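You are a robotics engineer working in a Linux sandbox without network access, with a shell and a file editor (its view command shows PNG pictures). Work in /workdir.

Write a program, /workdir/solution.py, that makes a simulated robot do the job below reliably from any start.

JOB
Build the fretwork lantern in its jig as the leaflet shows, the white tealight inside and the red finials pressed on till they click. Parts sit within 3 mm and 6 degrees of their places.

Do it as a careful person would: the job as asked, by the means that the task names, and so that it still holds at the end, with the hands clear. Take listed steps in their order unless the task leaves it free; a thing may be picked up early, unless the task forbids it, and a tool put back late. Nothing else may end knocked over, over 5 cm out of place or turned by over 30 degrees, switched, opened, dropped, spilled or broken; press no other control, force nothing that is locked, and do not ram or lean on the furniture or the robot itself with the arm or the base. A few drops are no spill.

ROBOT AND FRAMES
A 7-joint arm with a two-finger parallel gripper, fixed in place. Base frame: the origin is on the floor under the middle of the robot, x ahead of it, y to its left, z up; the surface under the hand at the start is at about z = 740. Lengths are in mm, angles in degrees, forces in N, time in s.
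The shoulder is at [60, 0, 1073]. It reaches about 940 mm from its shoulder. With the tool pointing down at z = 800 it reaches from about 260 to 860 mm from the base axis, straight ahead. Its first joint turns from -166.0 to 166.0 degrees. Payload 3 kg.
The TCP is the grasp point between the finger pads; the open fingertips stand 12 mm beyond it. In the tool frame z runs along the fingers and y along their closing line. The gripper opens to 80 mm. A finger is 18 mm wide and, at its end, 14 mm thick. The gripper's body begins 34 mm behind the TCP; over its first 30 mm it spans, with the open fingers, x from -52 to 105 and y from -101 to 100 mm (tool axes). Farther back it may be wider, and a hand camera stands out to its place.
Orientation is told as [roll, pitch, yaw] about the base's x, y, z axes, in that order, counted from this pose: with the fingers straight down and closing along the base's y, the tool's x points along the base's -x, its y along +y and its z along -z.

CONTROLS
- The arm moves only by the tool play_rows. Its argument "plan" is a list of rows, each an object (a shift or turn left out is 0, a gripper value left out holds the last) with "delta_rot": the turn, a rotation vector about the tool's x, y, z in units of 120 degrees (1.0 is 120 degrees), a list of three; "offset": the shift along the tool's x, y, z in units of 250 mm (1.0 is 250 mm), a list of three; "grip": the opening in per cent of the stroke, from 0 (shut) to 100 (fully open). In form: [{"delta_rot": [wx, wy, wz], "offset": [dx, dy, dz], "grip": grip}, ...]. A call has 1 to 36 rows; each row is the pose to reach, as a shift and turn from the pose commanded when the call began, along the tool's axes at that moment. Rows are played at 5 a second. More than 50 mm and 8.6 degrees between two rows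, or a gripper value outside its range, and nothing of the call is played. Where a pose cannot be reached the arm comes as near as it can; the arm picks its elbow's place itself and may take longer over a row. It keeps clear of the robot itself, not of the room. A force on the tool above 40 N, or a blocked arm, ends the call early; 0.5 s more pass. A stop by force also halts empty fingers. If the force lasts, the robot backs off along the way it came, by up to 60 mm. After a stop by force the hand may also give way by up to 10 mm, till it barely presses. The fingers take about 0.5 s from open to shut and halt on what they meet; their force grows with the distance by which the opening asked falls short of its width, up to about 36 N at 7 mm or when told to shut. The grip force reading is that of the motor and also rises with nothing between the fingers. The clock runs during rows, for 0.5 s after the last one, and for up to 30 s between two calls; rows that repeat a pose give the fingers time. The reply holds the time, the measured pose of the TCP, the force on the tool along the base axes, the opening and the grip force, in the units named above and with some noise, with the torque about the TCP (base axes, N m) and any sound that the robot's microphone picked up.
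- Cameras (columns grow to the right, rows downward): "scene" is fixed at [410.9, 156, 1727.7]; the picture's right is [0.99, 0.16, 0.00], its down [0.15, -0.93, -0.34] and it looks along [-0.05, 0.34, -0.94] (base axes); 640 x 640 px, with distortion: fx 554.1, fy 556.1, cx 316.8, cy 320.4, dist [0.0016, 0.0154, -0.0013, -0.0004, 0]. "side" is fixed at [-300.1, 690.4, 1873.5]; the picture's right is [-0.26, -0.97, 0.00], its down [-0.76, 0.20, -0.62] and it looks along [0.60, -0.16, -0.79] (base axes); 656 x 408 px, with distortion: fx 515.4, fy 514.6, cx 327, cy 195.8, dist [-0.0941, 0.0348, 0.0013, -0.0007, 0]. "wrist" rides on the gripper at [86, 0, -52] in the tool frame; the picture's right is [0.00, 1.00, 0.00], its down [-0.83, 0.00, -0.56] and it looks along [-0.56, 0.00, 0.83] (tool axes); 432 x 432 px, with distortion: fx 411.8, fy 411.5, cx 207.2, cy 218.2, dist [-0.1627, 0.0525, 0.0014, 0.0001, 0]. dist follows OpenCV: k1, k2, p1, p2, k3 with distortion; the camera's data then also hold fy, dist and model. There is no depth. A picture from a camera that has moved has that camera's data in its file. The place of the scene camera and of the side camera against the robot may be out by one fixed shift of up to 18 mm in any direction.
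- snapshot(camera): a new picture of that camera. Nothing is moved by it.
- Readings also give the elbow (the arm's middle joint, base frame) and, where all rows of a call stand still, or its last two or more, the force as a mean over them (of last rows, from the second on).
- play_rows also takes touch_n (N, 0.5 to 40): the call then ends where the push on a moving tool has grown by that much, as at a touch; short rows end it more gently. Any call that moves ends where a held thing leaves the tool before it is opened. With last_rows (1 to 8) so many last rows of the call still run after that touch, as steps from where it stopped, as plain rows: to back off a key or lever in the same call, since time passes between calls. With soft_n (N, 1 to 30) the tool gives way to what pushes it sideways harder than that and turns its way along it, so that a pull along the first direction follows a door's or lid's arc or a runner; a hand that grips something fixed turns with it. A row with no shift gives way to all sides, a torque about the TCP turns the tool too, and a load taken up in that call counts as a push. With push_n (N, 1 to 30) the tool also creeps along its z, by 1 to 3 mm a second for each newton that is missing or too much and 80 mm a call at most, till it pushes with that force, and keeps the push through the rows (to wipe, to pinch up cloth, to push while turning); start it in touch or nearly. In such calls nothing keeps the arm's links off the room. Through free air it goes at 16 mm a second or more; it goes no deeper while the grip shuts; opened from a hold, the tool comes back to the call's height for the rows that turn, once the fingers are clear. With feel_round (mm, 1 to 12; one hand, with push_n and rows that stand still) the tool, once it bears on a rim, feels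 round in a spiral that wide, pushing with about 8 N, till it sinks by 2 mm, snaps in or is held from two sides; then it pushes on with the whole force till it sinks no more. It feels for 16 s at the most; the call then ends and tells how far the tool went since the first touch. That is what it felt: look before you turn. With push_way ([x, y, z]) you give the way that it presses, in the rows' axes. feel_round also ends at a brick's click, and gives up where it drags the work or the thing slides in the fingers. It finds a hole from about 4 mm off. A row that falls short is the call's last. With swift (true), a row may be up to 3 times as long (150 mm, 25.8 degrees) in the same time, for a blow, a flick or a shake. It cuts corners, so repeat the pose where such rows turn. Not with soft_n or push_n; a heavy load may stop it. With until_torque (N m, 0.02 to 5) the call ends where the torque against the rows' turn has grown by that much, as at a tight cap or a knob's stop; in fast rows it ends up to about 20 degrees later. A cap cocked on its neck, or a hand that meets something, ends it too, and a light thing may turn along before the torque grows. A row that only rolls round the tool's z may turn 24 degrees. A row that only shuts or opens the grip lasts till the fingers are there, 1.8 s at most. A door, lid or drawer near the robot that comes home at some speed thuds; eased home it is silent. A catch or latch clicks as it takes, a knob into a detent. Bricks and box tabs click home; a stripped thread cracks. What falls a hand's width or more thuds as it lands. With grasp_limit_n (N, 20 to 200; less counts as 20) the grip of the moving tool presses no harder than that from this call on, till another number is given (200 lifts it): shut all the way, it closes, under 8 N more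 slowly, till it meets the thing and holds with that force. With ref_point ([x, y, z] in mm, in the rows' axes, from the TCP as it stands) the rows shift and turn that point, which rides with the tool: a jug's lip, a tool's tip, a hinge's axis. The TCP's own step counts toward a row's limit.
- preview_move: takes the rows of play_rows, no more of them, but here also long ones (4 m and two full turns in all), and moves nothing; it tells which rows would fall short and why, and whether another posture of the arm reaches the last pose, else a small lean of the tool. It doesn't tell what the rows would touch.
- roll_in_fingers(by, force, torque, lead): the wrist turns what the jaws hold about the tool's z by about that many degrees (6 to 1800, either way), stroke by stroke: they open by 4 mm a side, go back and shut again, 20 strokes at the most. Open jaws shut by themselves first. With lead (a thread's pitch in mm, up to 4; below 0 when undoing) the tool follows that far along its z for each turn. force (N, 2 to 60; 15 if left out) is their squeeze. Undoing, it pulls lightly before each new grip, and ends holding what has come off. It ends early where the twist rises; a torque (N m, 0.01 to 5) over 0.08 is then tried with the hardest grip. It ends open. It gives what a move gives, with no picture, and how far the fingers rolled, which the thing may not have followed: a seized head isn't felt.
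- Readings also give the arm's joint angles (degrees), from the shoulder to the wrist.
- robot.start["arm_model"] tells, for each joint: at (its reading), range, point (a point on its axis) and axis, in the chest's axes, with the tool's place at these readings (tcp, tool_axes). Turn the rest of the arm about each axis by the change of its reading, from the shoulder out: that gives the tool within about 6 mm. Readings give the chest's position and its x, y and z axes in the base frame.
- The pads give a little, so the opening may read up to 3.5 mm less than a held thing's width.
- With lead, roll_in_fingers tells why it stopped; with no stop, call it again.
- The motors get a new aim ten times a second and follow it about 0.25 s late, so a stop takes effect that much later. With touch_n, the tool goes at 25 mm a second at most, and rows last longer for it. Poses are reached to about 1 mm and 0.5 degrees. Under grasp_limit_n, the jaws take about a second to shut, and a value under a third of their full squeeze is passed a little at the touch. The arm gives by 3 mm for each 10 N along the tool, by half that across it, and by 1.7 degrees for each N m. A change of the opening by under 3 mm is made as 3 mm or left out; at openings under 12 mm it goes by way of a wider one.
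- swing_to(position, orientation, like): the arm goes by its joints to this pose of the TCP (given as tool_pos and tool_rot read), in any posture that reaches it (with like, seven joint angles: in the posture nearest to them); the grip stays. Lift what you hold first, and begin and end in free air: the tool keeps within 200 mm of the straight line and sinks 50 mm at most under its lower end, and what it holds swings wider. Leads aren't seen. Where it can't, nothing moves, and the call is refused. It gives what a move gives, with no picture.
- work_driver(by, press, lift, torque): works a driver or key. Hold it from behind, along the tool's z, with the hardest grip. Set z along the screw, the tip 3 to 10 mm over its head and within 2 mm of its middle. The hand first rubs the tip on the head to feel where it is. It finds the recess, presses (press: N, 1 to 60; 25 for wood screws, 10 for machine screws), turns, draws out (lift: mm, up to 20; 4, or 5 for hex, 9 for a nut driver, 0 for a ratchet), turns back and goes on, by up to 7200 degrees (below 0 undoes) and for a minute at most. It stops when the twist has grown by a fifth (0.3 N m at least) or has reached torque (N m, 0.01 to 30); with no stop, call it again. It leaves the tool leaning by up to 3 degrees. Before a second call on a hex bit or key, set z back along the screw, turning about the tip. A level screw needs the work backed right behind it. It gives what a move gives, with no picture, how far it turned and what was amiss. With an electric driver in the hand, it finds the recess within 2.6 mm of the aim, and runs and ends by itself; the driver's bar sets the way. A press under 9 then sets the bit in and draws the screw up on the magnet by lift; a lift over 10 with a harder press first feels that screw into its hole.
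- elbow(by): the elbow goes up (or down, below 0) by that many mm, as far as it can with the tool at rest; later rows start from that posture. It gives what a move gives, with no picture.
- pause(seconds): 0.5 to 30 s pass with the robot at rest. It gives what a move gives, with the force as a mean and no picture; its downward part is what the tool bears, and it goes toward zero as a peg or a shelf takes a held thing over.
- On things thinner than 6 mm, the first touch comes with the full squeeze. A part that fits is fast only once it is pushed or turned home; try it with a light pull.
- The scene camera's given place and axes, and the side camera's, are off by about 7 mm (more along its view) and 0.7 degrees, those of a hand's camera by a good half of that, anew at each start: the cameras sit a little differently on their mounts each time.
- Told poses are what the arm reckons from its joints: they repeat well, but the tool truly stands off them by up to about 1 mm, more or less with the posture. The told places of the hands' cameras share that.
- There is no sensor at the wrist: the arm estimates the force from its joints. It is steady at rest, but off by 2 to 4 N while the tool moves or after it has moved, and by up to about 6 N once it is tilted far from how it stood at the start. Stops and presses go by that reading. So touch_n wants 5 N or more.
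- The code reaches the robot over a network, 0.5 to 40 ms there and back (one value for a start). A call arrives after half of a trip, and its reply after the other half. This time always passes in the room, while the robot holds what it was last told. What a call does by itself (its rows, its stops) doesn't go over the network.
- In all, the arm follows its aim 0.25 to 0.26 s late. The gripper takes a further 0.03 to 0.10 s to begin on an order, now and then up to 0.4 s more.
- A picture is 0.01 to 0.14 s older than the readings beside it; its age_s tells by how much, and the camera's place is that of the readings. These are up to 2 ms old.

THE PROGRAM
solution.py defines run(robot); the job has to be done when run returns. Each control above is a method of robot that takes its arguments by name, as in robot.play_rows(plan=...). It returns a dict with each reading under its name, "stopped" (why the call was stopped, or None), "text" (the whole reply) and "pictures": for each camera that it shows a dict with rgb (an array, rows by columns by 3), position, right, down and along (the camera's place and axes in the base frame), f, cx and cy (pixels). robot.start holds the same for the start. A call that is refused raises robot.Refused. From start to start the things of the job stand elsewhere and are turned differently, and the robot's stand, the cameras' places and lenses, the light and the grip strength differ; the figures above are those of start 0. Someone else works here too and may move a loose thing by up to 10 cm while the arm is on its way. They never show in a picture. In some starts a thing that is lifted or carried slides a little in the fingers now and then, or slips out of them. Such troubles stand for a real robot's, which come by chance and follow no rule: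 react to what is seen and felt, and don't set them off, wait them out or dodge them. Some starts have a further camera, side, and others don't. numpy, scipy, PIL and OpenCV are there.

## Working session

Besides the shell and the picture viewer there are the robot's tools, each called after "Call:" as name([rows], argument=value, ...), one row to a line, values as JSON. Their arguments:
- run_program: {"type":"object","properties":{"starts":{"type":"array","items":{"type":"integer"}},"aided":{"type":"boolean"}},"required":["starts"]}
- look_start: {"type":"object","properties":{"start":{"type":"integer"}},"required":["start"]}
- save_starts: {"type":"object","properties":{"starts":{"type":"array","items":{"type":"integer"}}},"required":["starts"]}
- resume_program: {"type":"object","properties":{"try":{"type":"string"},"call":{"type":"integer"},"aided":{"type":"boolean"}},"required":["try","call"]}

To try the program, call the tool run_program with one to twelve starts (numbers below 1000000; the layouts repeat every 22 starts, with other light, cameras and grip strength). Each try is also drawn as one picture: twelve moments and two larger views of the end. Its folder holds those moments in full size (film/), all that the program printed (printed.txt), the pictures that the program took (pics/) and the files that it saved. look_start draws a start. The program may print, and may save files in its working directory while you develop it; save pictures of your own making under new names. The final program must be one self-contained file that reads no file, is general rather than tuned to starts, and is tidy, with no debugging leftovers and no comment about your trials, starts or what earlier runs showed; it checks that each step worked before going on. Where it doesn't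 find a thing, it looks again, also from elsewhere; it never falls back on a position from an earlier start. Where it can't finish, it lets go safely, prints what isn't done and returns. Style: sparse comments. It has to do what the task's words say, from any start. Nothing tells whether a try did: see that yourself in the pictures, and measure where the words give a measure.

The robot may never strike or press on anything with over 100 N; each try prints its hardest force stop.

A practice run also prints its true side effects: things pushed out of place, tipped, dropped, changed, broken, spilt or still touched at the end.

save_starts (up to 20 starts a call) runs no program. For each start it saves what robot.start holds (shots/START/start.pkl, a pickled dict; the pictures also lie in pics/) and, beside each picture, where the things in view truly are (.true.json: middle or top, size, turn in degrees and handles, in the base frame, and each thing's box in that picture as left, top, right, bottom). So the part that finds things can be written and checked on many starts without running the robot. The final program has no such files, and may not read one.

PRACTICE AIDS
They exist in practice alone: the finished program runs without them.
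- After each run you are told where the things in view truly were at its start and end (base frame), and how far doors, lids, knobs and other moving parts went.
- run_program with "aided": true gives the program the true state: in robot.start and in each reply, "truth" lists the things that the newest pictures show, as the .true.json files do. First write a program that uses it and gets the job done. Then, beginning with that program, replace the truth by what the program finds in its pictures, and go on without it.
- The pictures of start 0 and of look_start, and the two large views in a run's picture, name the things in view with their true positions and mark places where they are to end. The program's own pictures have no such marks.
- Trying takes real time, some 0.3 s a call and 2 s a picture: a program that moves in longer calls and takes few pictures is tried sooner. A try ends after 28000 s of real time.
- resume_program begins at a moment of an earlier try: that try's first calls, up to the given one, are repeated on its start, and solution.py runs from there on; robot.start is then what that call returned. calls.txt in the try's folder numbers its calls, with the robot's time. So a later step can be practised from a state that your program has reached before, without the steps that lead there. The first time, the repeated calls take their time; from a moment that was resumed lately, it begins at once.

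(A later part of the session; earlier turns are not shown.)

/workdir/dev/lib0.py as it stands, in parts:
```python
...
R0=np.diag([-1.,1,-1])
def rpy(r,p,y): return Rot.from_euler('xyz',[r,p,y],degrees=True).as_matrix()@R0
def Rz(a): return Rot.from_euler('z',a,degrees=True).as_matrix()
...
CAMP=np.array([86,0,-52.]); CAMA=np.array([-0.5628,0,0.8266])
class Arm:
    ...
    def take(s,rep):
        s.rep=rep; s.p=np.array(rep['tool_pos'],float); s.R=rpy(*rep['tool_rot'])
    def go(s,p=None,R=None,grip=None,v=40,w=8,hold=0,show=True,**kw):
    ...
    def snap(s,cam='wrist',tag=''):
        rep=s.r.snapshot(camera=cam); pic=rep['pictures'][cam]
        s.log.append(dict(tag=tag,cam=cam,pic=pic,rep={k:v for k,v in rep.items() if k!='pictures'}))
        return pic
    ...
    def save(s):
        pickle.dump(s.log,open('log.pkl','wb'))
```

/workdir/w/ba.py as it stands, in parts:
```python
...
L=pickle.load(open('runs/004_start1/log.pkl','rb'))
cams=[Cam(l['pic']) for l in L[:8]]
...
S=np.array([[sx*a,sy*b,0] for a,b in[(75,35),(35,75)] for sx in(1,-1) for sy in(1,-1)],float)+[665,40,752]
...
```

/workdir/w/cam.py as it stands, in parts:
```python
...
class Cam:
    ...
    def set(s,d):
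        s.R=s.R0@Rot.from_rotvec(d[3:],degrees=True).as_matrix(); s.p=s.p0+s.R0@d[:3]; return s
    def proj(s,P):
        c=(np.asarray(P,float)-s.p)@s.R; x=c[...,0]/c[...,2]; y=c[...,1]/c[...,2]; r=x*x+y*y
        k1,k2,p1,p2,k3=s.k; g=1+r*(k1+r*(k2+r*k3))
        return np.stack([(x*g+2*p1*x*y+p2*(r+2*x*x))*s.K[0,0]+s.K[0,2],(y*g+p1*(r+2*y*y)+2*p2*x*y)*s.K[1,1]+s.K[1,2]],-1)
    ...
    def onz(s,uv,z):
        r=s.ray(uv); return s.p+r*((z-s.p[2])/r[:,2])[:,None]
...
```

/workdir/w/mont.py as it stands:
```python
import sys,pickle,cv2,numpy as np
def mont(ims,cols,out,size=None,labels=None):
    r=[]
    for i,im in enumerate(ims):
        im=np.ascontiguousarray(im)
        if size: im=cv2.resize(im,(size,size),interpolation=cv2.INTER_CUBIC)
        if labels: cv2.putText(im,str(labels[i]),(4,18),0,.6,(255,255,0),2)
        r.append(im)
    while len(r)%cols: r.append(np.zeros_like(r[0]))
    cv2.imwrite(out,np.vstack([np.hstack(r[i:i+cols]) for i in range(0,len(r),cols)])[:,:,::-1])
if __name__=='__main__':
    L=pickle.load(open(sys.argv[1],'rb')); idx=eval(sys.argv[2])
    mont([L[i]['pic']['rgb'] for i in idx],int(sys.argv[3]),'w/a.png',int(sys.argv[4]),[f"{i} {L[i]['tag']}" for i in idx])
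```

View /workdir/w/a.png

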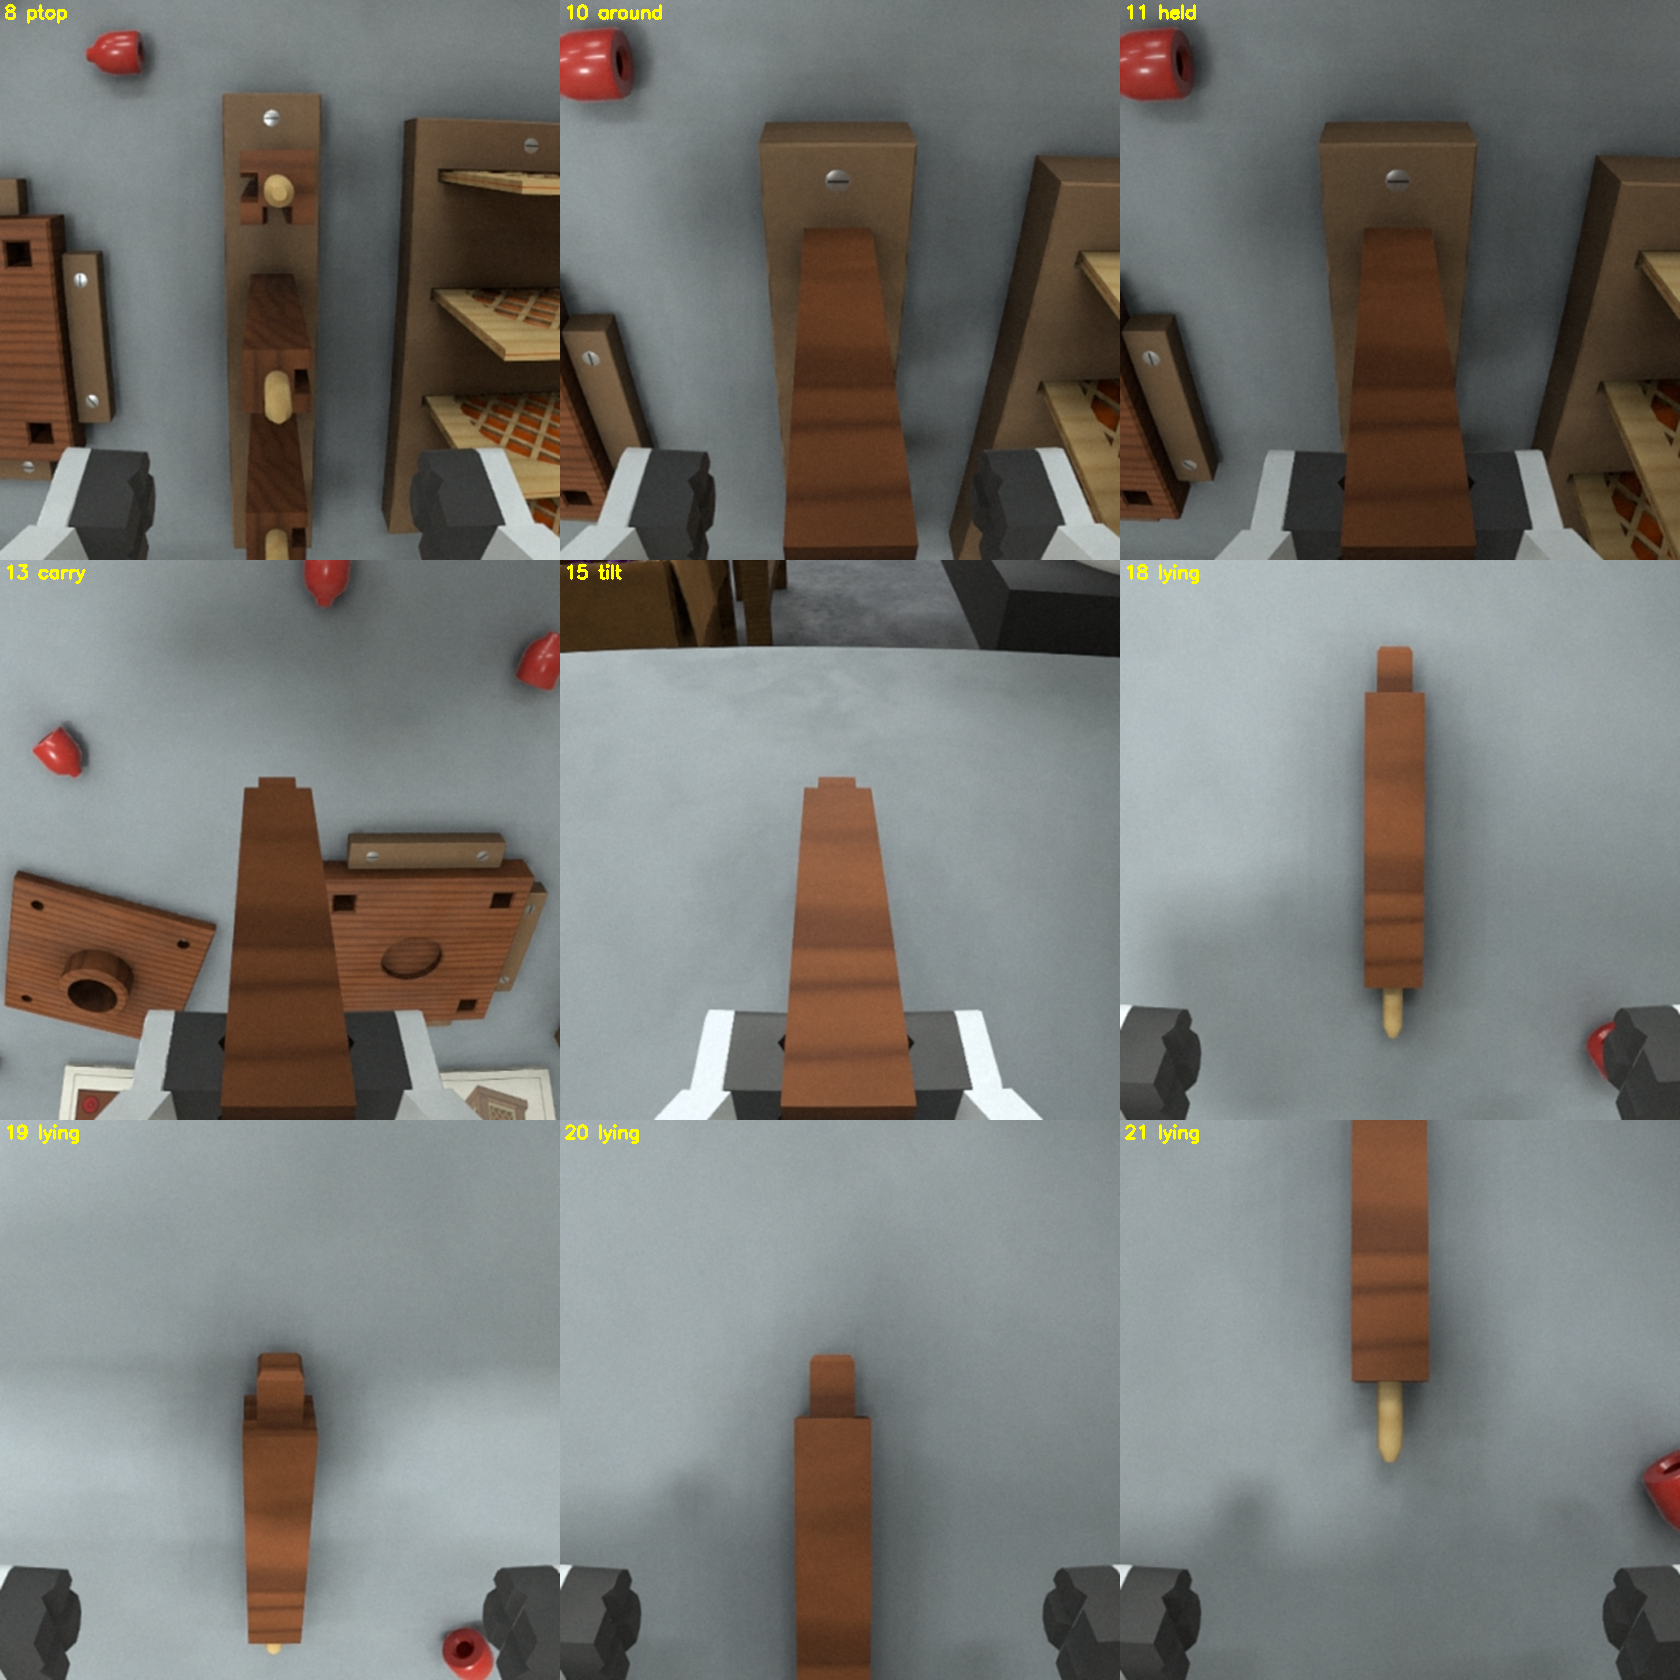

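```bash
cd /workdir; python3 w/ba.py
```

```text
60
[-3.72  0.72  2.88  0.33  0.47 -0.56] [[ 78.17  32.67   9.51]
 [ 78.79 -33.32   9.63]
 [-71.94  31.21   8.84]
 [-71.31 -34.77   8.92]
 [ 35.79  74.26   9.22]
 [ 37.14 -75.7    9.56]
 [-30.25  73.57   8.72]
 [-28.92 -76.27   9.28]] 0.4566967322203872
0 [-0.6  -0.23]
1 [1.3  0.13]
2 [-0.09  0.09]
3 [ 0.02 -0.43]
4 [-0.39 -0.07]
5 [-0.07 -0.01]
6 [-0.14  0.14]
7 [0.43 0.32]
```

```bash
cd /workdir; cat >> w/ba.py <<'E'
for l in L[:8]:
    print(l['pic']['position'],l['pic']['age_s'],l['pic']['f'],l['pic']['cx'],l['pic']['cy'],l['pic']['dist'])
print(L[0]['rep']['truth'][-2:])
def res2(x):
    for c in cams:
        c.set(x[:6]); c.K[0,0]=c.pic['f']*(1+x[6]);c.K[1,1]=c.pic['fy']*(1+x[6]);c.K[0,2]=c.pic['cx']+x[7];c.K[1,2]=c.pic['cy']+x[8]
    P=x[9:].reshape(8,3)
    return np.concatenate([cams[i].proj(P[j])-uv for i,j,uv in obs]+[x[:3]/30])
r=least_squares(res2,np.r_[np.zeros(9),S.ravel()],loss='soft_l1',f_scale=.5)
print(r.x[:9].round(3),(r.x[9:].reshape(8,3)-[665,40,740]).mean(0).round(2),np.std(r.fun))
# per view pose with ideal screws
S2=np.array([[sx*a,sy*b,0] for a,b in[(75,33),(33,75)] for sx in(1,-1) for sy in(1,-1)],float)+[665,40,749.5]
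for i in range(8):
    c=Cam(L[i]['pic'])
    r=least_squares(lambda x:np.concatenate([c.set(x).proj(S2[j])-uv for k,j,uv in obs if k==i]),np.zeros(6))
    print(i,r.x.round(2),np.std(r.fun).round(2),(c.R0.T@(np.array([665,40,750])-c.p0)-c.R.T@(np.array([665,40,750])-c.p)).round(2),(c.R0@(c.R0.T@(np.array([665,40,750])-c.p0)-c.R.T@(np.array([665,40,750])-c.p))).round(2))
E
python3 w/ba.py | tail -22; python3 -c "
import cv2; a=cv2.imread('w/a.png'); cv2.imwrite('w/a.png',a[:601,:1202])"
```

```text
5 [-0.07 -0.01]
6 [-0.14  0.14]
7 [0.43 0.32]
[531.6  39.6 958.9] 0.032 411.8 207.2 218.2 [-1.627e-01  5.250e-02  1.400e-03  1.000e-04  0.000e+00]
[631.1  39.9 977.9] 0.051 411.8 207.2 218.2 [-1.627e-01  5.250e-02  1.400e-03  1.000e-04  0.000e+00]
[600.1 106.4 970.1] 0.029 411.8 207.2 218.2 [-1.627e-01  5.250e-02  1.400e-03  1.000e-04  0.000e+00]
[667.1 138.8 980. ] 0.042 411.8 207.2 218.2 [-1.627e-01  5.250e-02  1.400e-03  1.000e-04  0.000e+00]
[600.  -27.3 970.4] 0.049 411.8 207.2 218.2 [-1.627e-01  5.250e-02  1.400e-03  1.000e-04  0.000e+00]
[667.5 -58.8 979.5] 0.028 411.8 207.2 218.2 [-1.627e-01  5.250e-02  1.400e-03  1.000e-04  0.000e+00]
[762.6 -55.8 958.9] 0.03 411.8 207.2 218.2 [-1.627e-01  5.250e-02  1.400e-03  1.000e-04  0.000e+00]
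[802.3  39.5 958.6] 0.042 411.8 207.2 218.2 [-1.627e-01  5.250e-02  1.400e-03  1.000e-04  0.000e+00]
[{'name': 'lantern base', 'centre': [665.0, 40.0, 751.0], 'size': [130.0, 130.0, 22.0], 'yaw': -90.0, 'tilt': 0, 'foot_top_z': [740.0, 762.0]}, {'name': 'leaflet', 'centre': [915.0, -18.0, 873.0], 'size': [420.0, 193.0, 265.0], 'yaw': -92.0, 'tilt': 0, 'foot_top_z': [740.0, 1005.0]}]
[-3.809e+00  6.690e-01  2.826e+00  4.370e-01  4.080e-01 -5.590e-01
 -2.000e-03 -6.240e-01 -9.150e-01] [ 3.44 -1.05  9.23] 0.4569282632013428
0 [-2.06 -1.31  1.13  0.52  0.24 -0.03] 0.11 [-1.01 -3.53  1.08] [-2.31 -1.01 -2.88]
1 [-1.52 -0.08  1.88  0.92  0.38 -0.04] 0.12 [-0.   -3.77  1.86] [-3.42  0.01 -2.44]
2 [-3.72 -1.21  1.46  0.53  0.06 -0.16] 0.15 [-3.49 -3.4   1.43] [-4.25 -0.68 -2.7 ]
3 [-5.93  0.29  2.15  0.49  0.18 -0.17] 0.07 [-5.16 -1.83  2.11] [-5.16  0.82 -2.67]
4 [-0.9  -0.5   1.99  0.39  0.49  0.1 ] 0.09 [ 1.13 -2.11  1.95] [-1.6   0.01 -2.65]
5 [-1.13  0.5   3.6   0.06  0.63  0.16] 0.1 [1.59 0.26 3.58] [-1.6   1.7  -3.16]
6 [-1.21  1.32  4.33 -0.19  0.25 -0.02] 0.2 [-0.14  2.14  4.34] [-2.87  3.08 -2.39]
7 [-3.38  3.91  4.12  0.31  0.19 -0.17] 0.19 [-2.56  2.56  4.07] [-4.4   2.58 -1.92]
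```

View /workdir/w/a.png

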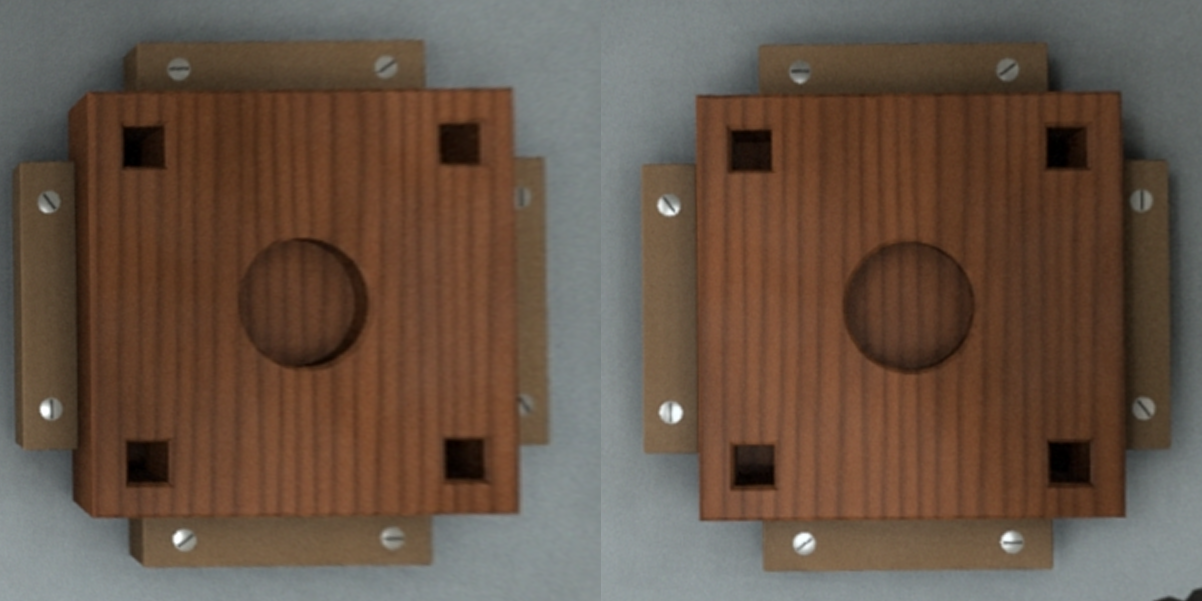

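```bash
cd /workdir; python3 - <<'E'
import re
s=open('dev/lib0.py').read()
s=s.replace("rep={k:v for k,v in rep.items() if k!='pictures'}))","rep={k:v for k,v in rep.items() if k!='pictures'},last={k:v for k,v in s.rep.items() if k!='pictures'}))")
open('dev/lib0.py','w').write(s)
E
cat > dev/e3.py <<'E'
def run(robot):
    a=Arm(robot)
    T=robot.start['truth']
    posts=[x for x in T if x['name']=='grooved post']; pan=[x for x in T if x['name']=='fretwork panel']
    Y=pan[0]['yaw']+90; J=Rz(Y)
    B=np.mean([x['centre'] for x in posts],0)+J@[0,-170,0]; B[2]=755
    a.go(B+J@[-100,0,260],rpy(0,0,Y),show=False)
    rng=np.random.default_rng(0)
    for k,yaw in enumerate([0,0,0,0,-30,-60,-90,-90,-45,0,0,0,30,60,90,90,120,150,180,180,150,90,45,0,0,0]):
        if k in(9,23):
            a.go(a.cp+[0,0,max(0,1000-a.cp[2])],show=False)
            rep=robot.elbow(by=-60 if k==9 else 100); a.take(rep); print(rep['joint angles'])
        R=rpy(rng.uniform(-12,12),rng.uniform(-15,35) if abs(yaw)<100 else rng.uniform(0,20),Y+yaw); d=rng.uniform(230,330)
        tg=B+np.r_[rng.uniform(-30,30,2),0]
        p=tg-R@(CAMP+CAMA*d)
        if p[2]<915: d+=(915-p[2])*1.2; p=tg-R@(CAMP+CAMA*d)
        a.go(p,R,hold=2,show=False); a.snap(tag='base')
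    a.log[0]['B']=B; a.log[0]['Y']=Y; a.log[0]['model']=robot.start['arm_model']
    a.go(B+J@[-200,-100,200],rpy(0,0,Y),show=False)
    for g in(80,60,40,20,0):
        a.go(grip=g,hold=2); a.snap(tag='grip')
    a.save()
E
cat dev/lib0.py dev/e3.py > solution.py
```

```text
(no output)
```

Call:
run_program(starts=[1,7,4], aided=true)

```text
start 1: the program ran to its end; ended at 65 s after 68 calls; force stops 0; side effects: none; picture: runs/005_start1/film.png
truly, at the start (base frame, mm): white tealight middle [808.0, -306.0, 748.0], turned 159.0 degrees; lantern roof middle [690.0, -169.0, 755.0], turned -110.0 degrees; grooved post middle [581.0, 210.0, 815.0], turned -90.0 degrees; fretwork panel middle [581.0, 330.0, 794.0], turned -90.0 degrees; grooved post middle [637.0, 210.0, 815.0], turned 0.0 degrees; fretwork panel middle [637.0, 330.0, 794.0], turned -90.0 degrees; grooved post middle [693.0, 210.0, 815.0], turned 0.0 degrees; fretwork panel middle [693.0, 330.0, 794.0], turned -90.0 degrees; grooved post middle [749.0, 210.0, 815.0], turned -90.0 degrees; fretwork panel middle [749.0, 330.0, 794.0], turned -90.0 degrees; red finial middle [524.0, 137.0, 750.0], turned -105.0 degrees; red finial middle [475.0, 81.0, 750.0], turned 159.0 degrees; red finial middle [442.0, -27.0, 750.0], turned 1.0 degrees; red finial middle [527.0, -159.0, 750.0], turned 42.0 degrees; lantern base middle [665.0, 40.0, 751.0], turned -90.0 degrees
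truly, at the end (base frame, mm): white tealight middle [808.0, -306.0, 748.0], turned 159.0 degrees; lantern roof middle [690.0, -169.0, 755.0], turned -110.0 degrees; grooved post middle [581.0, 210.0, 815.0], turned -90.0 degrees; fretwork panel middle [581.0, 330.0, 794.0], turned -90.0 degrees; grooved post middle [637.0, 210.0, 815.0], turned 0.0 degrees; fretwork panel middle [637.0, 330.0, 794.0], turned -90.0 degrees; grooved post middle [693.0, 210.0, 815.0], turned 0.0 degrees; fretwork panel middle [693.0, 330.0, 794.0], turned -90.0 degrees; grooved post middle [749.0, 210.0, 815.0], turned -90.0 degrees; fretwork panel middle [749.0, 330.0, 794.0], turned -90.0 degrees; red finial middle [524.0, 137.0, 750.0], turned -105.0 degrees; red finial middle [475.0, 81.0, 750.0], turned 159.0 degrees; red finial middle [442.0, -27.0, 750.0], turned 1.0 degrees; red finial middle [527.0, -159.0, 750.0], turned 42.0 degrees; lantern base middle [665.0, 40.0, 751.0], turned -90.0 degrees
[-72.0, 37.8, 87.8, 122.4, -41.7, 62.0, 82.0]
[-107.9, 32.3, 101.1, 138.2, -27.7, 45.3, -32.7]
go [465. -60. 955.] err [-0.5  0.2 -0.3] [ 0.  -0.1 -0. ] F [0.6, -0.2, 1.1] T [-0.09, 0.06, 0.15] w 80.0 0.0 q [-57.5, -20.1, 51.0, 151.7, 23.0, 43.5, -25.3] t 59.3 None [] 0.7
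go [465. -60. 955.] err [-0.5  0.1  0.2] [ 0.  -0.1 -0. ] F [-0.2, -1.1, 0.6] T [-0.03, -0.11, 0.14] w 60.0 0.0 q [-57.5, -20.2, 50.9, 151.7, 23.0, 43.6, -25.4] t 60.6 None [] 0.4
go [465. -60. 955.] err [-0.5  0.1  0.2] [ 0.  -0.1 -0. ] F [-0.2, -1.1, 0.6] T [-0.03, -0.11, 0.14] w 40.0 0.0 q [-57.5, -20.2, 50.9, 151.7, 23.0, 43.6, -25.4] t 62.0 None [] 0.3
go [465. -60. 955.] err [-0.5  0.1  0.2] [ 0.  -0.1 -0. ] F [-0.2, -1.0, 0.6] T [-0.04, -0.12, 0.15] w 20.0 0.0 q [-57.5, -20.2, 50.9, 151.7, 23.0, 43.6, -25.4] t 63.3 None [] 0.3
go [465. -60. 955.] err [-0.5  0.1  0.2] [ 0.  -0.1 -0. ] F [-0.2, -1.3, 0.6] T [-0.02, -0.12, 0.14] w 0.0 20.7 q [-57.5, -20.2, 50.9, 151.7, 23.0, 43.6, -25.4] t 64.7 None [] 0.3

start 7: the program ran to its end; ended at 65 s after 68 calls; force stops 0; side effects: none; picture: runs/005_start7/film.png
truly, at the start (base frame, mm): white tealight middle [702.0, -378.0, 748.0], turned 68.0 degrees; lantern roof middle [430.0, -162.0, 755.0], turned 3.0 degrees; grooved post middle [581.0, 110.0, 815.0], turned -90.0 degrees; fretwork panel middle [581.0, 230.0, 794.0], turned -90.0 degrees; grooved post middle [637.0, 110.0, 815.0], turned 0.0 degrees; fretwork panel middle [637.0, 230.0, 794.0], turned -90.0 degrees; grooved post middle [693.0, 110.0, 815.0], turned 0.0 degrees; fretwork panel middle [693.0, 230.0, 794.0], turned -90.0 degrees; grooved post middle [749.0, 110.0, 815.0], turned -90.0 degrees; fretwork panel middle [749.0, 230.0, 794.0], turned -90.0 degrees; red finial middle [655.0, -224.0, 750.0], turned 65.0 degrees; red finial middle [790.0, 52.0, 750.0], turned 34.0 degrees; red finial middle [539.0, -426.0, 750.0], turned 59.0 degrees; red finial middle [773.0, -141.0, 750.0], turned -12.0 degrees;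 lantern base middle [665.0, -60.0, 751.0], turned -90.0 degrees
truly, at the end (base frame, mm): white tealight middle [702.0, -378.0, 748.0], turned 68.0 degrees; lantern roof middle [430.0, -162.0, 755.0], turned 3.0 degrees; grooved post middle [581.0, 110.0, 815.0], turned -90.0 degrees; fretwork panel middle [581.0, 230.0, 794.0], turned -90.0 degrees; grooved post middle [637.0, 110.0, 815.0], turned 0.0 degrees; fretwork panel middle [637.0, 230.0, 794.0], turned -90.0 degrees; grooved post middle [693.0, 110.0, 815.0], turned 0.0 degrees; fretwork panel middle [693.0, 230.0, 794.0], turned -90.0 degrees; grooved post middle [749.0, 110.0, 815.0], turned -90.0 degrees; fretwork panel middle [749.0, 230.0, 794.0], turned -90.0 degrees; red finial middle [655.0, -224.0, 750.0], turned 65.0 degrees; red finial middle [790.0, 52.0, 750.0], turned 34.0 degrees; red finial middle [539.0, -426.0, 750.0], turned 59.0 degrees; red finial middle [773.0, -141.0, 750.0], turned -12.0 degrees; lantern base middle [665.0, -60.0, 751.0], turned -90.0 degrees
[78.3, 36.6, -88.4, 122.8, 44.1, 64.0, 12.3]
[39.1, -4.3, -58.1, 133.8, 13.5, 45.8, -73.5]
go [ 465. -160.  955.] err [-0.3 -0.1  0.5] [-0.  -0.1 -0. ] F [-0.7, -0.4, 0.8] T [0.01, -0.22, -0.16] w 80.1 0.1 q [92.6, 21.5, -112.8, 146.6, 28.2, 45.6, -42.3] t 58.8 None [] 0.7
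go [ 465. -160.  955.] err [-0.4 -0.1  0.4] [-0.  -0.1 -0. ] F [-0.6, -0.4, 0.8] T [0.03, -0.22, -0.16] w 59.8 0.0 q [92.6, 21.5, -112.8, 146.6, 28.2, 45.6, -42.3] t 60.1 None [] 0.4
go [ 465. -160.  955.] err [-0.4 -0.1  0.4] [-0.  -0.1 -0. ] F [-0.6, -0.4, 0.8] T [0.0, -0.21, -0.17] w 39.9 0.1 q [92.6, 21.5, -112.8, 146.6, 28.2, 45.6, -42.3] t 61.4 None [] 0.3
go [ 465. -160.  955.] err [-0.4 -0.1  0.4] [-0.  -0.1 -0. ] F [-0.6, -0.5, 0.7] T [0.03, -0.22, -0.18] w 19.9 0.0 q [92.6, 21.5, -112.8, 146.6, 28.2, 45.6, -42.3] t 63.2 None [] 0.6
go [ 465. -160.  955.] err [-0.4 -0.1  0.4] [-0.  -0.1 -0. ] F [-0.5, -0.4, 0.8] T [0.01, -0.22, -0.16] w 0.0 32.1 q [92.6, 21.5, -112.8, 146.6, 28.2, 45.6, -42.3] t 64.5 None [] 0.3

start 4: the program ran to its end; ended at 64 s after 68 calls; force stops 0; side effects: none; picture: runs/005_start4/film.png
truly, at the start (base frame, mm): white tealight middle [769.0, 214.0, 748.0], turned -75.0 degrees; lantern roof middle [495.0, 238.0, 755.0], turned 104.0 degrees; grooved post middle [368.0, 524.0, 815.0], turned -45.0 degrees; fretwork panel middle [284.0, 609.0, 794.0], turned -45.0 degrees; grooved post middle [408.0, 564.0, 815.0], turned 45.0 degrees; fretwork panel middle [323.0, 648.0, 794.0], turned -45.0 degrees; grooved post middle [448.0, 603.0, 815.0], turned 45.0 degrees; fretwork panel middle [363.0, 688.0, 794.0], turned -45.0 degrees; grooved post middle [487.0, 643.0, 815.0], turned -45.0 degrees; fretwork panel middle [402.0, 728.0, 794.0], turned -45.0 degrees; red finial middle [671.0, 306.0, 750.0], turned -50.0 degrees; red finial middle [536.0, 619.0, 750.0], turned -150.0 degrees; red finial middle [713.0, 434.0, 750.0], turned -147.0 degrees; red finial middle [844.0, 280.0, 750.0], turned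 -110.0 degrees; lantern base middle [548.0, 463.0, 751.0], turned -45.0 degrees; leaflet middle [665.0, 690.0, 873.0], turned -44.0 degrees
truly, at the end (base frame, mm): white tealight middle [769.0, 214.0, 748.0], turned -75.0 degrees; lantern roof middle [495.0, 238.0, 755.0], turned 104.0 degrees; grooved post middle [368.0, 524.0, 815.0], turned -45.0 degrees; fretwork panel middle [284.0, 609.0, 794.0], turned -45.0 degrees; grooved post middle [408.0, 564.0, 815.0], turned 45.0 degrees; fretwork panel middle [323.0, 648.0, 794.0], turned -45.0 degrees; grooved post middle [448.0, 603.0, 815.0], turned 45.0 degrees; fretwork panel middle [363.0, 688.0, 794.0], turned -45.0 degrees; grooved post middle [487.0, 643.0, 815.0], turned -45.0 degrees; fretwork panel middle [402.0, 728.0, 794.0], turned -45.0 degrees; red finial middle [671.0, 306.0, 750.0], turned -50.0 degrees; red finial middle [536.0, 619.0, 750.0], turned -150.0 degrees; red finial middle [713.0, 434.0, 750.0], turned -147.0 degrees; red finial middle [844.0, 280.0, 750.0], turned -110.0 degrees; lantern base middle [548.0, 463.0, 751.0], turned -45.0 degrees
[115.3, 38.5, -76.3, 112.5, 43.3, 62.5, 18.9]
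[84.1, 11.9, -50.8, 122.1, 28.5, 47.1, -76.7]
go [477.2 251.2 955. ] err [  2.05 -12.66 -10.6 ] [ 1.01 -3.01  3.36] F [0.3, -0.8, -0.7] T [0.15, 0.01, -0.24] w 80.1 0.0 q [125.5, 12.0, -94.8, 141.3, 18.8, 38.0, -32.1] t 58.7 None [] 0.3
go [477.2 251.2 955. ] err [  2.05 -12.66 -10.6 ] [ 1.01 -3.01  3.36] F [0.4, -1.0, -0.5] T [0.18, 0.02, -0.25] w 60.0 0.1 q [125.5, 12.0, -94.8, 141.3, 18.8, 38.0, -32.1] t 60.0 None [] 0.3
go [477.2 251.2 955. ] err [  2.05 -12.66 -10.6 ] [ 1.01 -3.01  3.36] F [0.4, -1.0, -0.6] T [0.17, 0.02, -0.25] w 40.0 0.1 q [125.5, 12.0, -94.8, 141.3, 18.8, 38.0, -32.1] t 61.3 None [] 0.4
go [477.2 251.2 955. ] err [  2.05 -12.66 -10.6 ] [ 1.01 -3.01  3.36] F [0.5, -0.9, -0.6] T [0.16, 0.03, -0.25] w 20.1 0.1 q [125.5, 12.0, -94.8, 141.3, 18.8, 38.0, -32.1] t 62.7 None [] 0.3
go [477.2 251.2 955. ] err [  2.05 -12.66 -10.6 ] [ 1.01 -3.01  3.36] F [0.5, -0.9, -0.6] T [0.17, 0.02, -0.25] w 0.0 30.1 q [125.5, 12.0, -94.8, 141.3, 18.8, 38.0, -32.1] t 64.0 None [] 0.4
```

```bash
cd /workdir; cat > w/kin.py <<'E'
import numpy as np
from scipy.spatial.transform import Rotation as Rot
def fk(m,q):
    R=np.eye(3); t=np.zeros(3); ax=[];pt=[]
    for i in range(7):
        a=np.array(m['axis'][i]);a=a/np.linalg.norm(a); p=np.array(m['point'][i])
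        ax.append(R@a); pt.append(R@p+t)
        r=Rot.from_rotvec(a*np.radians(q[i]-m['at'][i])).as_matrix()
        t=t+R@(p-r@p); R=R@r
    o=np.array([0,0,1073.])
    return R@np.array(m['tcp'])+t+o,R@np.array(m['tool_axes']).T,np.array(ax),np.array(pt)+o
E
cat > w/ba2.py <<'E'
from cam import *
from kin import fk
import sys
np.set_printoptions(suppress=True,linewidth=170)
def Rz(a): return Rot.from_euler('z',a,degrees=True).as_matrix()
S0=np.array([[sx*a,sy*b,0] for a,b in[(75,33),(33,75)] for sx in(1,-1) for sy in(1,-1)]+[[-109,170,6],[109,170,6]],float)
def circ(c,P,f):
    # refine centre by radial edges
    th=np.linspace(0,2*np.pi,32,endpoint=False); rr=np.linspace(1.8,5.2,35)
    for it in range(3):
        pts=P+rr[None,:,None]*np.c_[np.cos(th),np.sin(th),0*th][:,None,:]
        uv=c.proj(pts); v=ndi.map_coordinates(f,[uv[...,1],uv[...,0]],order=1)
        g=np.gradient(v,axis=1); k=g.argmax(1); w=np.clip(g-g.max(1)[:,None]*.5,0,None); r=(w*rr).sum(1)/(w.sum(1)+1e-9)
        A=np.c_[np.cos(th),np.sin(th),np.ones(32)]; x=np.linalg.lstsq(A,r,rcond=None)[0]; P=P+[x[0],x[1],0]
    return c.proj(P),x[2],np.std(A@x-r)
def load(fn):
    L=pickle.load(open(fn,'rb')); B=L[0]['B'].copy(); B[2]=752; Y=L[0]['Y']; m=L[0]['model']
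    L=[l for l in L if l['tag']=='base']; S=S0@Rz(Y).T+B
    cams=[Cam(l['pic']) for l in L]; obs=[]
    for i,c in enumerate(cams):
        im=ndi.gaussian_filter(c.rgb.astype(float),(.6,.6,0)); f=im[...,2]/(im[...,0]+5)
        lab,n=ndi.label(f>.82)
        for j in range(1,n+1):
            mk=lab==j
            if 15<mk.sum()<400:
                uv=np.array(ndi.center_of_mass(mk))[::-1]
                d=np.linalg.norm(c.proj(S)-uv,axis=1); k=d.argmin()
                if d[k]<22 and k<8:
                    uv,r,sd=circ(c,c.onz(uv,S[k,2])[0],im[...,0]-im[...,2]*1.0)
                    if sd<.22 and 2.8<r<4.2: obs.append((i,k,uv,r,sd))
    return L,cams,obs,B,Y,m
if __name__=='__main__':
  for fn in ['runs/005_start1','runs/005_start7','runs/005_start4']:
    L,cams,obs,B,Y,m=load(fn+'/log.pkl')
    print(fn,len(obs),np.mean([o[3:] for o in obs],0))
    K=[fk(m,l['last']['joint angles']) for l in L]
    print('fk err',np.abs([K[i][0]-L[i]['last']['tool_pos'] for i in range(len(L))]).max(0))
    I=np.array([o[0] for o in obs]); J=np.array([o[1] for o in obs]); UV=np.array([o[2] for o in obs])
    def res(x,mode):
        S=S0@Rz(Y+x[9]).T+B+x[6:9]; out=np.zeros_like(UV)
        for i,c in enumerate(cams):
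            c.set(x[:6])
            if mode>=1:
                dq=np.radians(x[10:17]); w=dq@K[i][2]; v=dq@np.cross(K[i][2],c.p-K[i][3])
                c.p=c.p+v; c.R=Rot.from_rotvec(w).as_matrix()@c.R
            out[I==i]=c.proj(S[J[I==i]])-UV[I==i]
        return np.r_[out.ravel(),x[:3]/50,x[10:]/10]
    for mode in(0,1):
        r=least_squares(res,np.zeros(17),args=(mode,),loss='soft_l1',f_scale=.3)
        e=r.fun[:2*len(obs)].reshape(-1,2)
        print(mode,'cam',r.x[:6].round(2),'jig',r.x[6:10].round(2),'dq',r.x[10:].round(2),'rms',e.std().round(3))
        print(np.array([e[I==i].mean(0) for i in range(len(cams))]).round(1).T)
E
python3 w/ba2.py
```

```text
runs/005_start1 167 [3.51898212 0.11959802]
fk err [0.39656893 0.91084796 0.72474244]
0 cam [-2.84 -0.14  2.52  0.13  0.37  0.38] jig [ 4.09 -0.6  -2.53 -0.44] dq [0. 0. 0. 0. 0. 0. 0.] rms 0.957
[[-0.3  1.5  0.4  1.3 -1.4  1.5 -0.2 -0.4 -0.3 -2.4 -1.9 -1.3 -3.6 -0.1 -0.5  0.2  0.1  0.4  1.2 -0.1 -0.1 -0.1 -2.2  0.3  0.1  0.5]
 [ 0.3  1.5  0.   0.4  0.5 -1.5 -0.4 -1.1 -0.7  0.2 -0.  -0.5 -0.7 -0.1 -0.8 -0.1  0.3  0.8 -0.2  1.2  0.8 -0.  -0.7  0.4 -0.   0.2]]
1 cam [-8.03  0.09  2.97  0.02  2.04 -2.47] jig [-1.46 53.55 -2.32  5.01] dq [ 5.03  0.03  0.04 -0.08  0.31  0.32  2.78] rms 0.225
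[[ 0.  -0.  -0.1  0.1  0.  -0.1  0.3  0.1  0.1 -0.1  0.   0.1 -0.3  0.3 -0.4  0.1  0.  -0.  -0.1  0.1 -0.1 -0.  -0.1 -0.2  0.3 -0. ]
 [-0.3  0.3 -0.3 -0.   0.  -0.4  0.2  0.2 -0.1 -0.2  0.1  0.2 -0.1  0.  -0.3  0.3  0.2  0.2  0.2 -0.1 -0.  -0.1 -0.3 -0.   0.  -0. ]]
runs/005_start7 172 [3.59237741 0.12102264]
fk err [0.48625253 0.8021463  0.98275068]
0 cam [ 2.74  2.78  3.72  0.    0.37 -0.38] jig [-2.02 -0.87 -2.35  0.03] dq [0. 0. 0. 0. 0. 0. 0.] rms 0.332
[[-0.4 -0.1 -0.  -0.5  0.1 -0.3  0.3 -0.  -0.3  0.2  0.4  0.2  0.2  0.5 -0.4 -0.4 -0.2  0.  -0.2  0.3  0.1 -0.1  0.2  0.1  0.5  0.1]
 [ 0.   0.2 -0.  -0.   0.6  0.   0.2  0.2  0.4 -0.7 -0.6  0.1 -0.2 -0.2  0.4  0.3  0.2 -0.1 -0.  -0.  -0.2 -0.  -0.8 -0.1 -0.  -0.6]]
1 cam [-1.22  2.56  4.08 -0.01  1.92 -2.55] jig [ 1.31 24.94 -1.76  2.37] dq [ 2.49 -0.07 -0.06 -0.03 -0.01 -0.02  2.75] rms 0.255
[[-0.1  0.2  0.1 -0.1  0.1  0.1  0.1 -0.1 -0.3 -0.1  0.1 -0.2 -0.   0.5 -0.2 -0.2 -0.1  0.  -0.1  0.2  0.1 -0.2  0.2  0.1  0.3  0.1]
 [-0.1  0.3 -0.2  0.1  0.5 -0.1  0.   0.   0.1 -0.1  0.   0.2 -0.3 -0.1  0.   0.2  0.2 -0.   0.1 -0.  -0.1 -0.  -0.6 -0.   0.1 -0.6]]
runs/005_start4 144 [3.57624269 0.10846002]
fk err [0.7680108  0.84725452 0.86009581]
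0 cam [ 2.26 -1.39  5.34 -0.06  0.18  0.11] jig [ 1.41  1.94 -1.49 -0.15] dq [0. 0. 0. 0. 0. 0. 0.] rms 0.252
[[ 0.1 -0.3  0.1 -0.1 -0.1 -0.2  0.3 -0.  -0.2  0.1  0.4  0.  -0.5  0.4 -0.3  0.2  0.  -0.1 -0.2  0.1  0.1 -0.1  0.5  0.6  0.1 -0.2]
 [-0.3  0.1 -0.   0.2  0.2  0.1  0.1  0.1  0.   0.3 -0.1 -0.2 -0.2 -0.4 -0.1 -0.1  0.2  0.1 -0.1 -0.1 -0.   0.3 -0.2  0.1 -0.2 -0.2]]
1 cam [ 6.17 -1.24  5.48 -0.08 -1.3   2.26] jig [ 23.47 -21.47  -1.38  -2.89] dq [-2.7  -0.01 -0.03  0.01 -0.02  0.02 -2.58] rms 0.24
[[ 0.1 -0.2  0.   0.1  0.  -0.1  0.3  0.  -0.2 -0.1  0.3  0.  -0.6  0.3 -0.2  0.2 -0.  -0.1 -0.1  0.   0.  -0.1  0.3  0.6 -0.  -0.2]
 [-0.2  0.2  0.1  0.2  0.2  0.   0.  -0.   0.1  0.4 -0.  -0.1 -0.3 -0.5 -0.1 -0.   0.3  0.1  0.1 -0.1  0.   0.3 -0.3 -0.  -0.2 -0.3]]
```

```bash
cd /workdir; cat > w/geo.py <<'E'
from ba2 import *
def calib(fn):
    L,cams,obs,B,Y,m=load(fn+'/log.pkl')
    K=[fk(m,l['last']['joint angles']) for l in L]
    I=np.array([o[0] for o in obs]); J=np.array([o[1] for o in obs]); UV=np.array([o[2] for o in obs])
    def setc(c,k,x):
        c.set(x[:6]); dq=np.radians(np.r_[0,x[10:15],0]); w=dq@k[2]; v=dq@np.cross(k[2],c.p-k[3])
        c.p=c.p+v; c.R=Rot.from_rotvec(w).as_matrix()@c.R; return c
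    def res(x):
        S=np.array([[sx*a,sy*b,0] for a,b in[(75+x[15],33+x[16]),(33+x[16],75+x[15])] for sx in(1,-1) for sy in(1,-1)])@Rz(Y+x[9]).T+B+x[6:9]; out=np.zeros_like(UV)
        for i,c in enumerate(cams):
            setc(c,K[i],x); out[I==i]=c.proj(S[J[I==i]])-UV[I==i]
        return np.r_[out.ravel(),x[:3]/50,x[10:15]/3]
    r=least_squares(res,np.zeros(17),loss='soft_l1',f_scale=.3); res(r.x)
    sd=np.sqrt(np.diag(np.linalg.inv(r.jac.T@r.jac)))*.3
    print(fn,r.x.round(2),'\n  sd',sd.round(2))
    return cams,B+r.x[6:9],Y+r.x[9],(lambda l:setc(Cam(l['pic']),fk(m,l['last']['joint angles']),r.x)),r.x
def find(c,P,T,O,col,reach):
    uv=c.proj(P); t=c.proj(P+T*.2)-uv; t/=np.linalg.norm(t,axis=1)[:,None]; n=np.c_[-t[:,1],t[:,0]]
    n*=np.sign(((c.proj(P+O*.2)-uv)*n).sum(1))[:,None]
    s=np.arange(-reach-1.5,reach+1.6,.25); g=uv[:,None]+n[:,None]*s[:,None]
    f=ndi.gaussian_filter(c.rgb.astype(float),(.6,.6,0))
    v=np.stack([ndi.map_coordinates(f[...,k],[g[...,1],g[...,0]],order=1,cval=np.nan) for k in range(3)],-1)
    d=v[:,4:]-v[:,:-4]; s=s[2:-2]
    d=np.linalg.norm(d,axis=2) if col is None else d@np.array(col,float)
    d=np.nan_to_num(d); k=d.argmax(1); pk=d.max(1)
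    w=np.clip(d-pk[:,None]*.6,0,None)*(np.abs(s-s[k][:,None])<1.6); o=(w*s).sum(1)/(w.sum(1)+1e-9)
    return uv+n*o[:,None],n,(pk>4)&(np.abs(o)<reach)
def fit(cams,model,x,col,reaches=(6,3,2,2),vis=None):
    x=np.array(x,float)
    for reach in reaches:
        M=[]
        for c in cams:
            P,T,O=model(x,c); q,n,ok=find(c,P,T,O,col,reach)
            ok&=~((q[:,1]>335)&((q[:,0]<70)|(q[:,0]>360)))
            if vis: ok&=vis(c,P,O)
            M.append((c,q,n,ok))
        f=lambda x:np.concatenate([((c.proj(model(x,c)[0])-q)*n).sum(1)[ok] for c,q,n,ok in M])
        r=least_squares(f,x,loss='cauchy',f_scale=.4); x=r.x
    return x.round(2),np.median(np.abs(r.fun)).round(2),len(r.fun)
def rect(c,hx,hy,z,Y,n=20,m=.85):
    P=[];T=[];O=[];u=np.linspace(-m,m,n)
    for o,t,a,b in[((1,0,0),(0,1,0),hx,hy),((-1,0,0),(0,1,0),hx,hy),((0,1,0),(1,0,0),hy,hx),((0,-1,0),(1,0,0),hy,hx)]:
        o=Rz(Y)@o;t=Rz(Y)@t;P.append(np.r_[c[:2],z]+o*a+u[:,None]*t*b);T+=[t]*n;O+=[o]*n
    return np.vstack(P),np.array(T),np.array(O)
def ring(c,r,z,n=40):
    a=np.linspace(0,2*np.pi,n,endpoint=False);O=np.c_[np.cos(a),np.sin(a),0*a]
    return np.r_[c[:2],z]+O*r,np.c_[-O[:,1],O[:,0],0*a],O
def cat(l): return [np.vstack(x) for x in zip(*l)]
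away=lambda c,P,O:((c.p-P)*O).sum(1)<-3
if __name__=='__main__':
  for fn in ['runs/005_start1','runs/005_start7','runs/005_start4']:
    cams,B,Y,_,x=calib(fn); J=Rz(Y)
    print(' base',fit(cams,lambda x,c:rect(B+J@[x[0],x[1],0],x[2],x[2],B[2]+x[3],Y+x[4]),[0,0,65,12,0],[-1,0,.7],vis=away))
    print(' sock',fit(cams,lambda x,c:cat([rect(B+J@[x[0]+i*x[4],x[1]+j*x[4],0],x[2],x[2],B[2]+x[3],Y,6,.6) for i in(1,-1) for j in(1,-1)]),[0,0,6.3,11,48],[1,0,0],vis=lambda c,P,O:~away(c,P,O)))
    print(' recess',fit(cams,lambda x,c:ring(B+J@[x[0],x[1],0],x[2],B[2]+x[3]),[0,0,19.8,12],[1,0,0],(3,2,2)))
    print(' jigbar',fit(cams,lambda x,c:rect(B,x[0],x[0],B[2]+x[1],Y,20,.5),[83,0],[-1,0,1],vis=away))
E
python3 w/geo.py
```

```text
runs/005_start1 [-3.92  0.2   3.61  0.07  0.48 -0.18  2.    0.12 -1.77 -0.03  0.04  0.03 -0.09  0.32  0.33 -0.39 -0.19] 
  sd [0.19 0.2  0.28 0.04 0.03 0.05 0.16 0.15 0.1  0.06 0.02 0.01 0.01 0.01 0.02 0.07 0.04]
 base (array([-0.68, -0.15, 64.23,  8.84, -0.04]), np.float64(0.29), 1386)
 sock (array([-0.02, -0.03,  6.47,  9.36, 47.89]), np.float64(0.22), 1236)
 recess (array([-0.25, -0.12, 19.98,  8.56]), np.float64(0.28), 1036)
 jigbar (array([83.44, -0.51]), np.float64(0.16), 1520)
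runs/005_start7 [ 2.73  2.72  4.88  0.02  0.37 -0.27 -1.29 -1.34 -1.73 -0.12 -0.07 -0.06 -0.04 -0.01  0.   -0.22 -0.11] 
  sd [0.18 0.21 0.29 0.04 0.03 0.05 0.13 0.23 0.14 0.06 0.01 0.02 0.01 0.01 0.02 0.08 0.04]
 base (array([-0.59, -0.15, 64.45,  8.92, -0.01]), np.float64(0.3), 1367)
 sock (array([-0.09, -0.01,  6.51,  9.71, 48.  ]), np.float64(0.23), 1236)
 recess (array([-0.27, -0.14, 20.  ,  8.76]), np.float64(0.29), 1034)
 jigbar (array([83.62, -0.41]), np.float64(0.18), 1540)
runs/005_start4 [ 2.25 -1.24  5.94 -0.05  0.18  0.11  1.53  1.63 -1.31 -0.17 -0.01 -0.02  0.   -0.02  0.02 -0.19 -0.11] 
  sd [0.2  0.21 0.27 0.04 0.04 0.05 0.22 0.16 0.13 0.06 0.01 0.02 0.01 0.01 0.02 0.07 0.04]
 base (array([-0.64, -0.18, 64.42,  9.1 , -0.01]), np.float64(0.3), 1396)
 sock (array([-0.06, -0.06,  6.5 ,  9.52, 48.02]), np.float64(0.22), 1236)
 recess (array([-0.22, -0.15, 19.95,  8.73]), np.float64(0.3), 1037)
 jigbar (array([83.6 , -0.22]), np.float64(0.18), 1540)
```

```bash
cd /workdir; cat > w/fing.py <<'E'
from geo import *
rows=[]
for fn in ['runs/005_start1','runs/005_start7','runs/005_start4']:
    L=[l for l in pickle.load(open(fn+'/log.pkl','rb')) if l['tag']=='grip']
    rows.append(np.hstack([cv2.resize(L[i]['pic']['rgb'][325:,a:b],None,fx=2.5,fy=2.5,interpolation=cv2.INTER_CUBIC) for i,a,b in((2,0,432),(4,110,310))]))
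cv2.imwrite('w/a.png',np.vstack(rows)[...,::-1])
E
python3 w/fing.py
```

```text
(no output)
```

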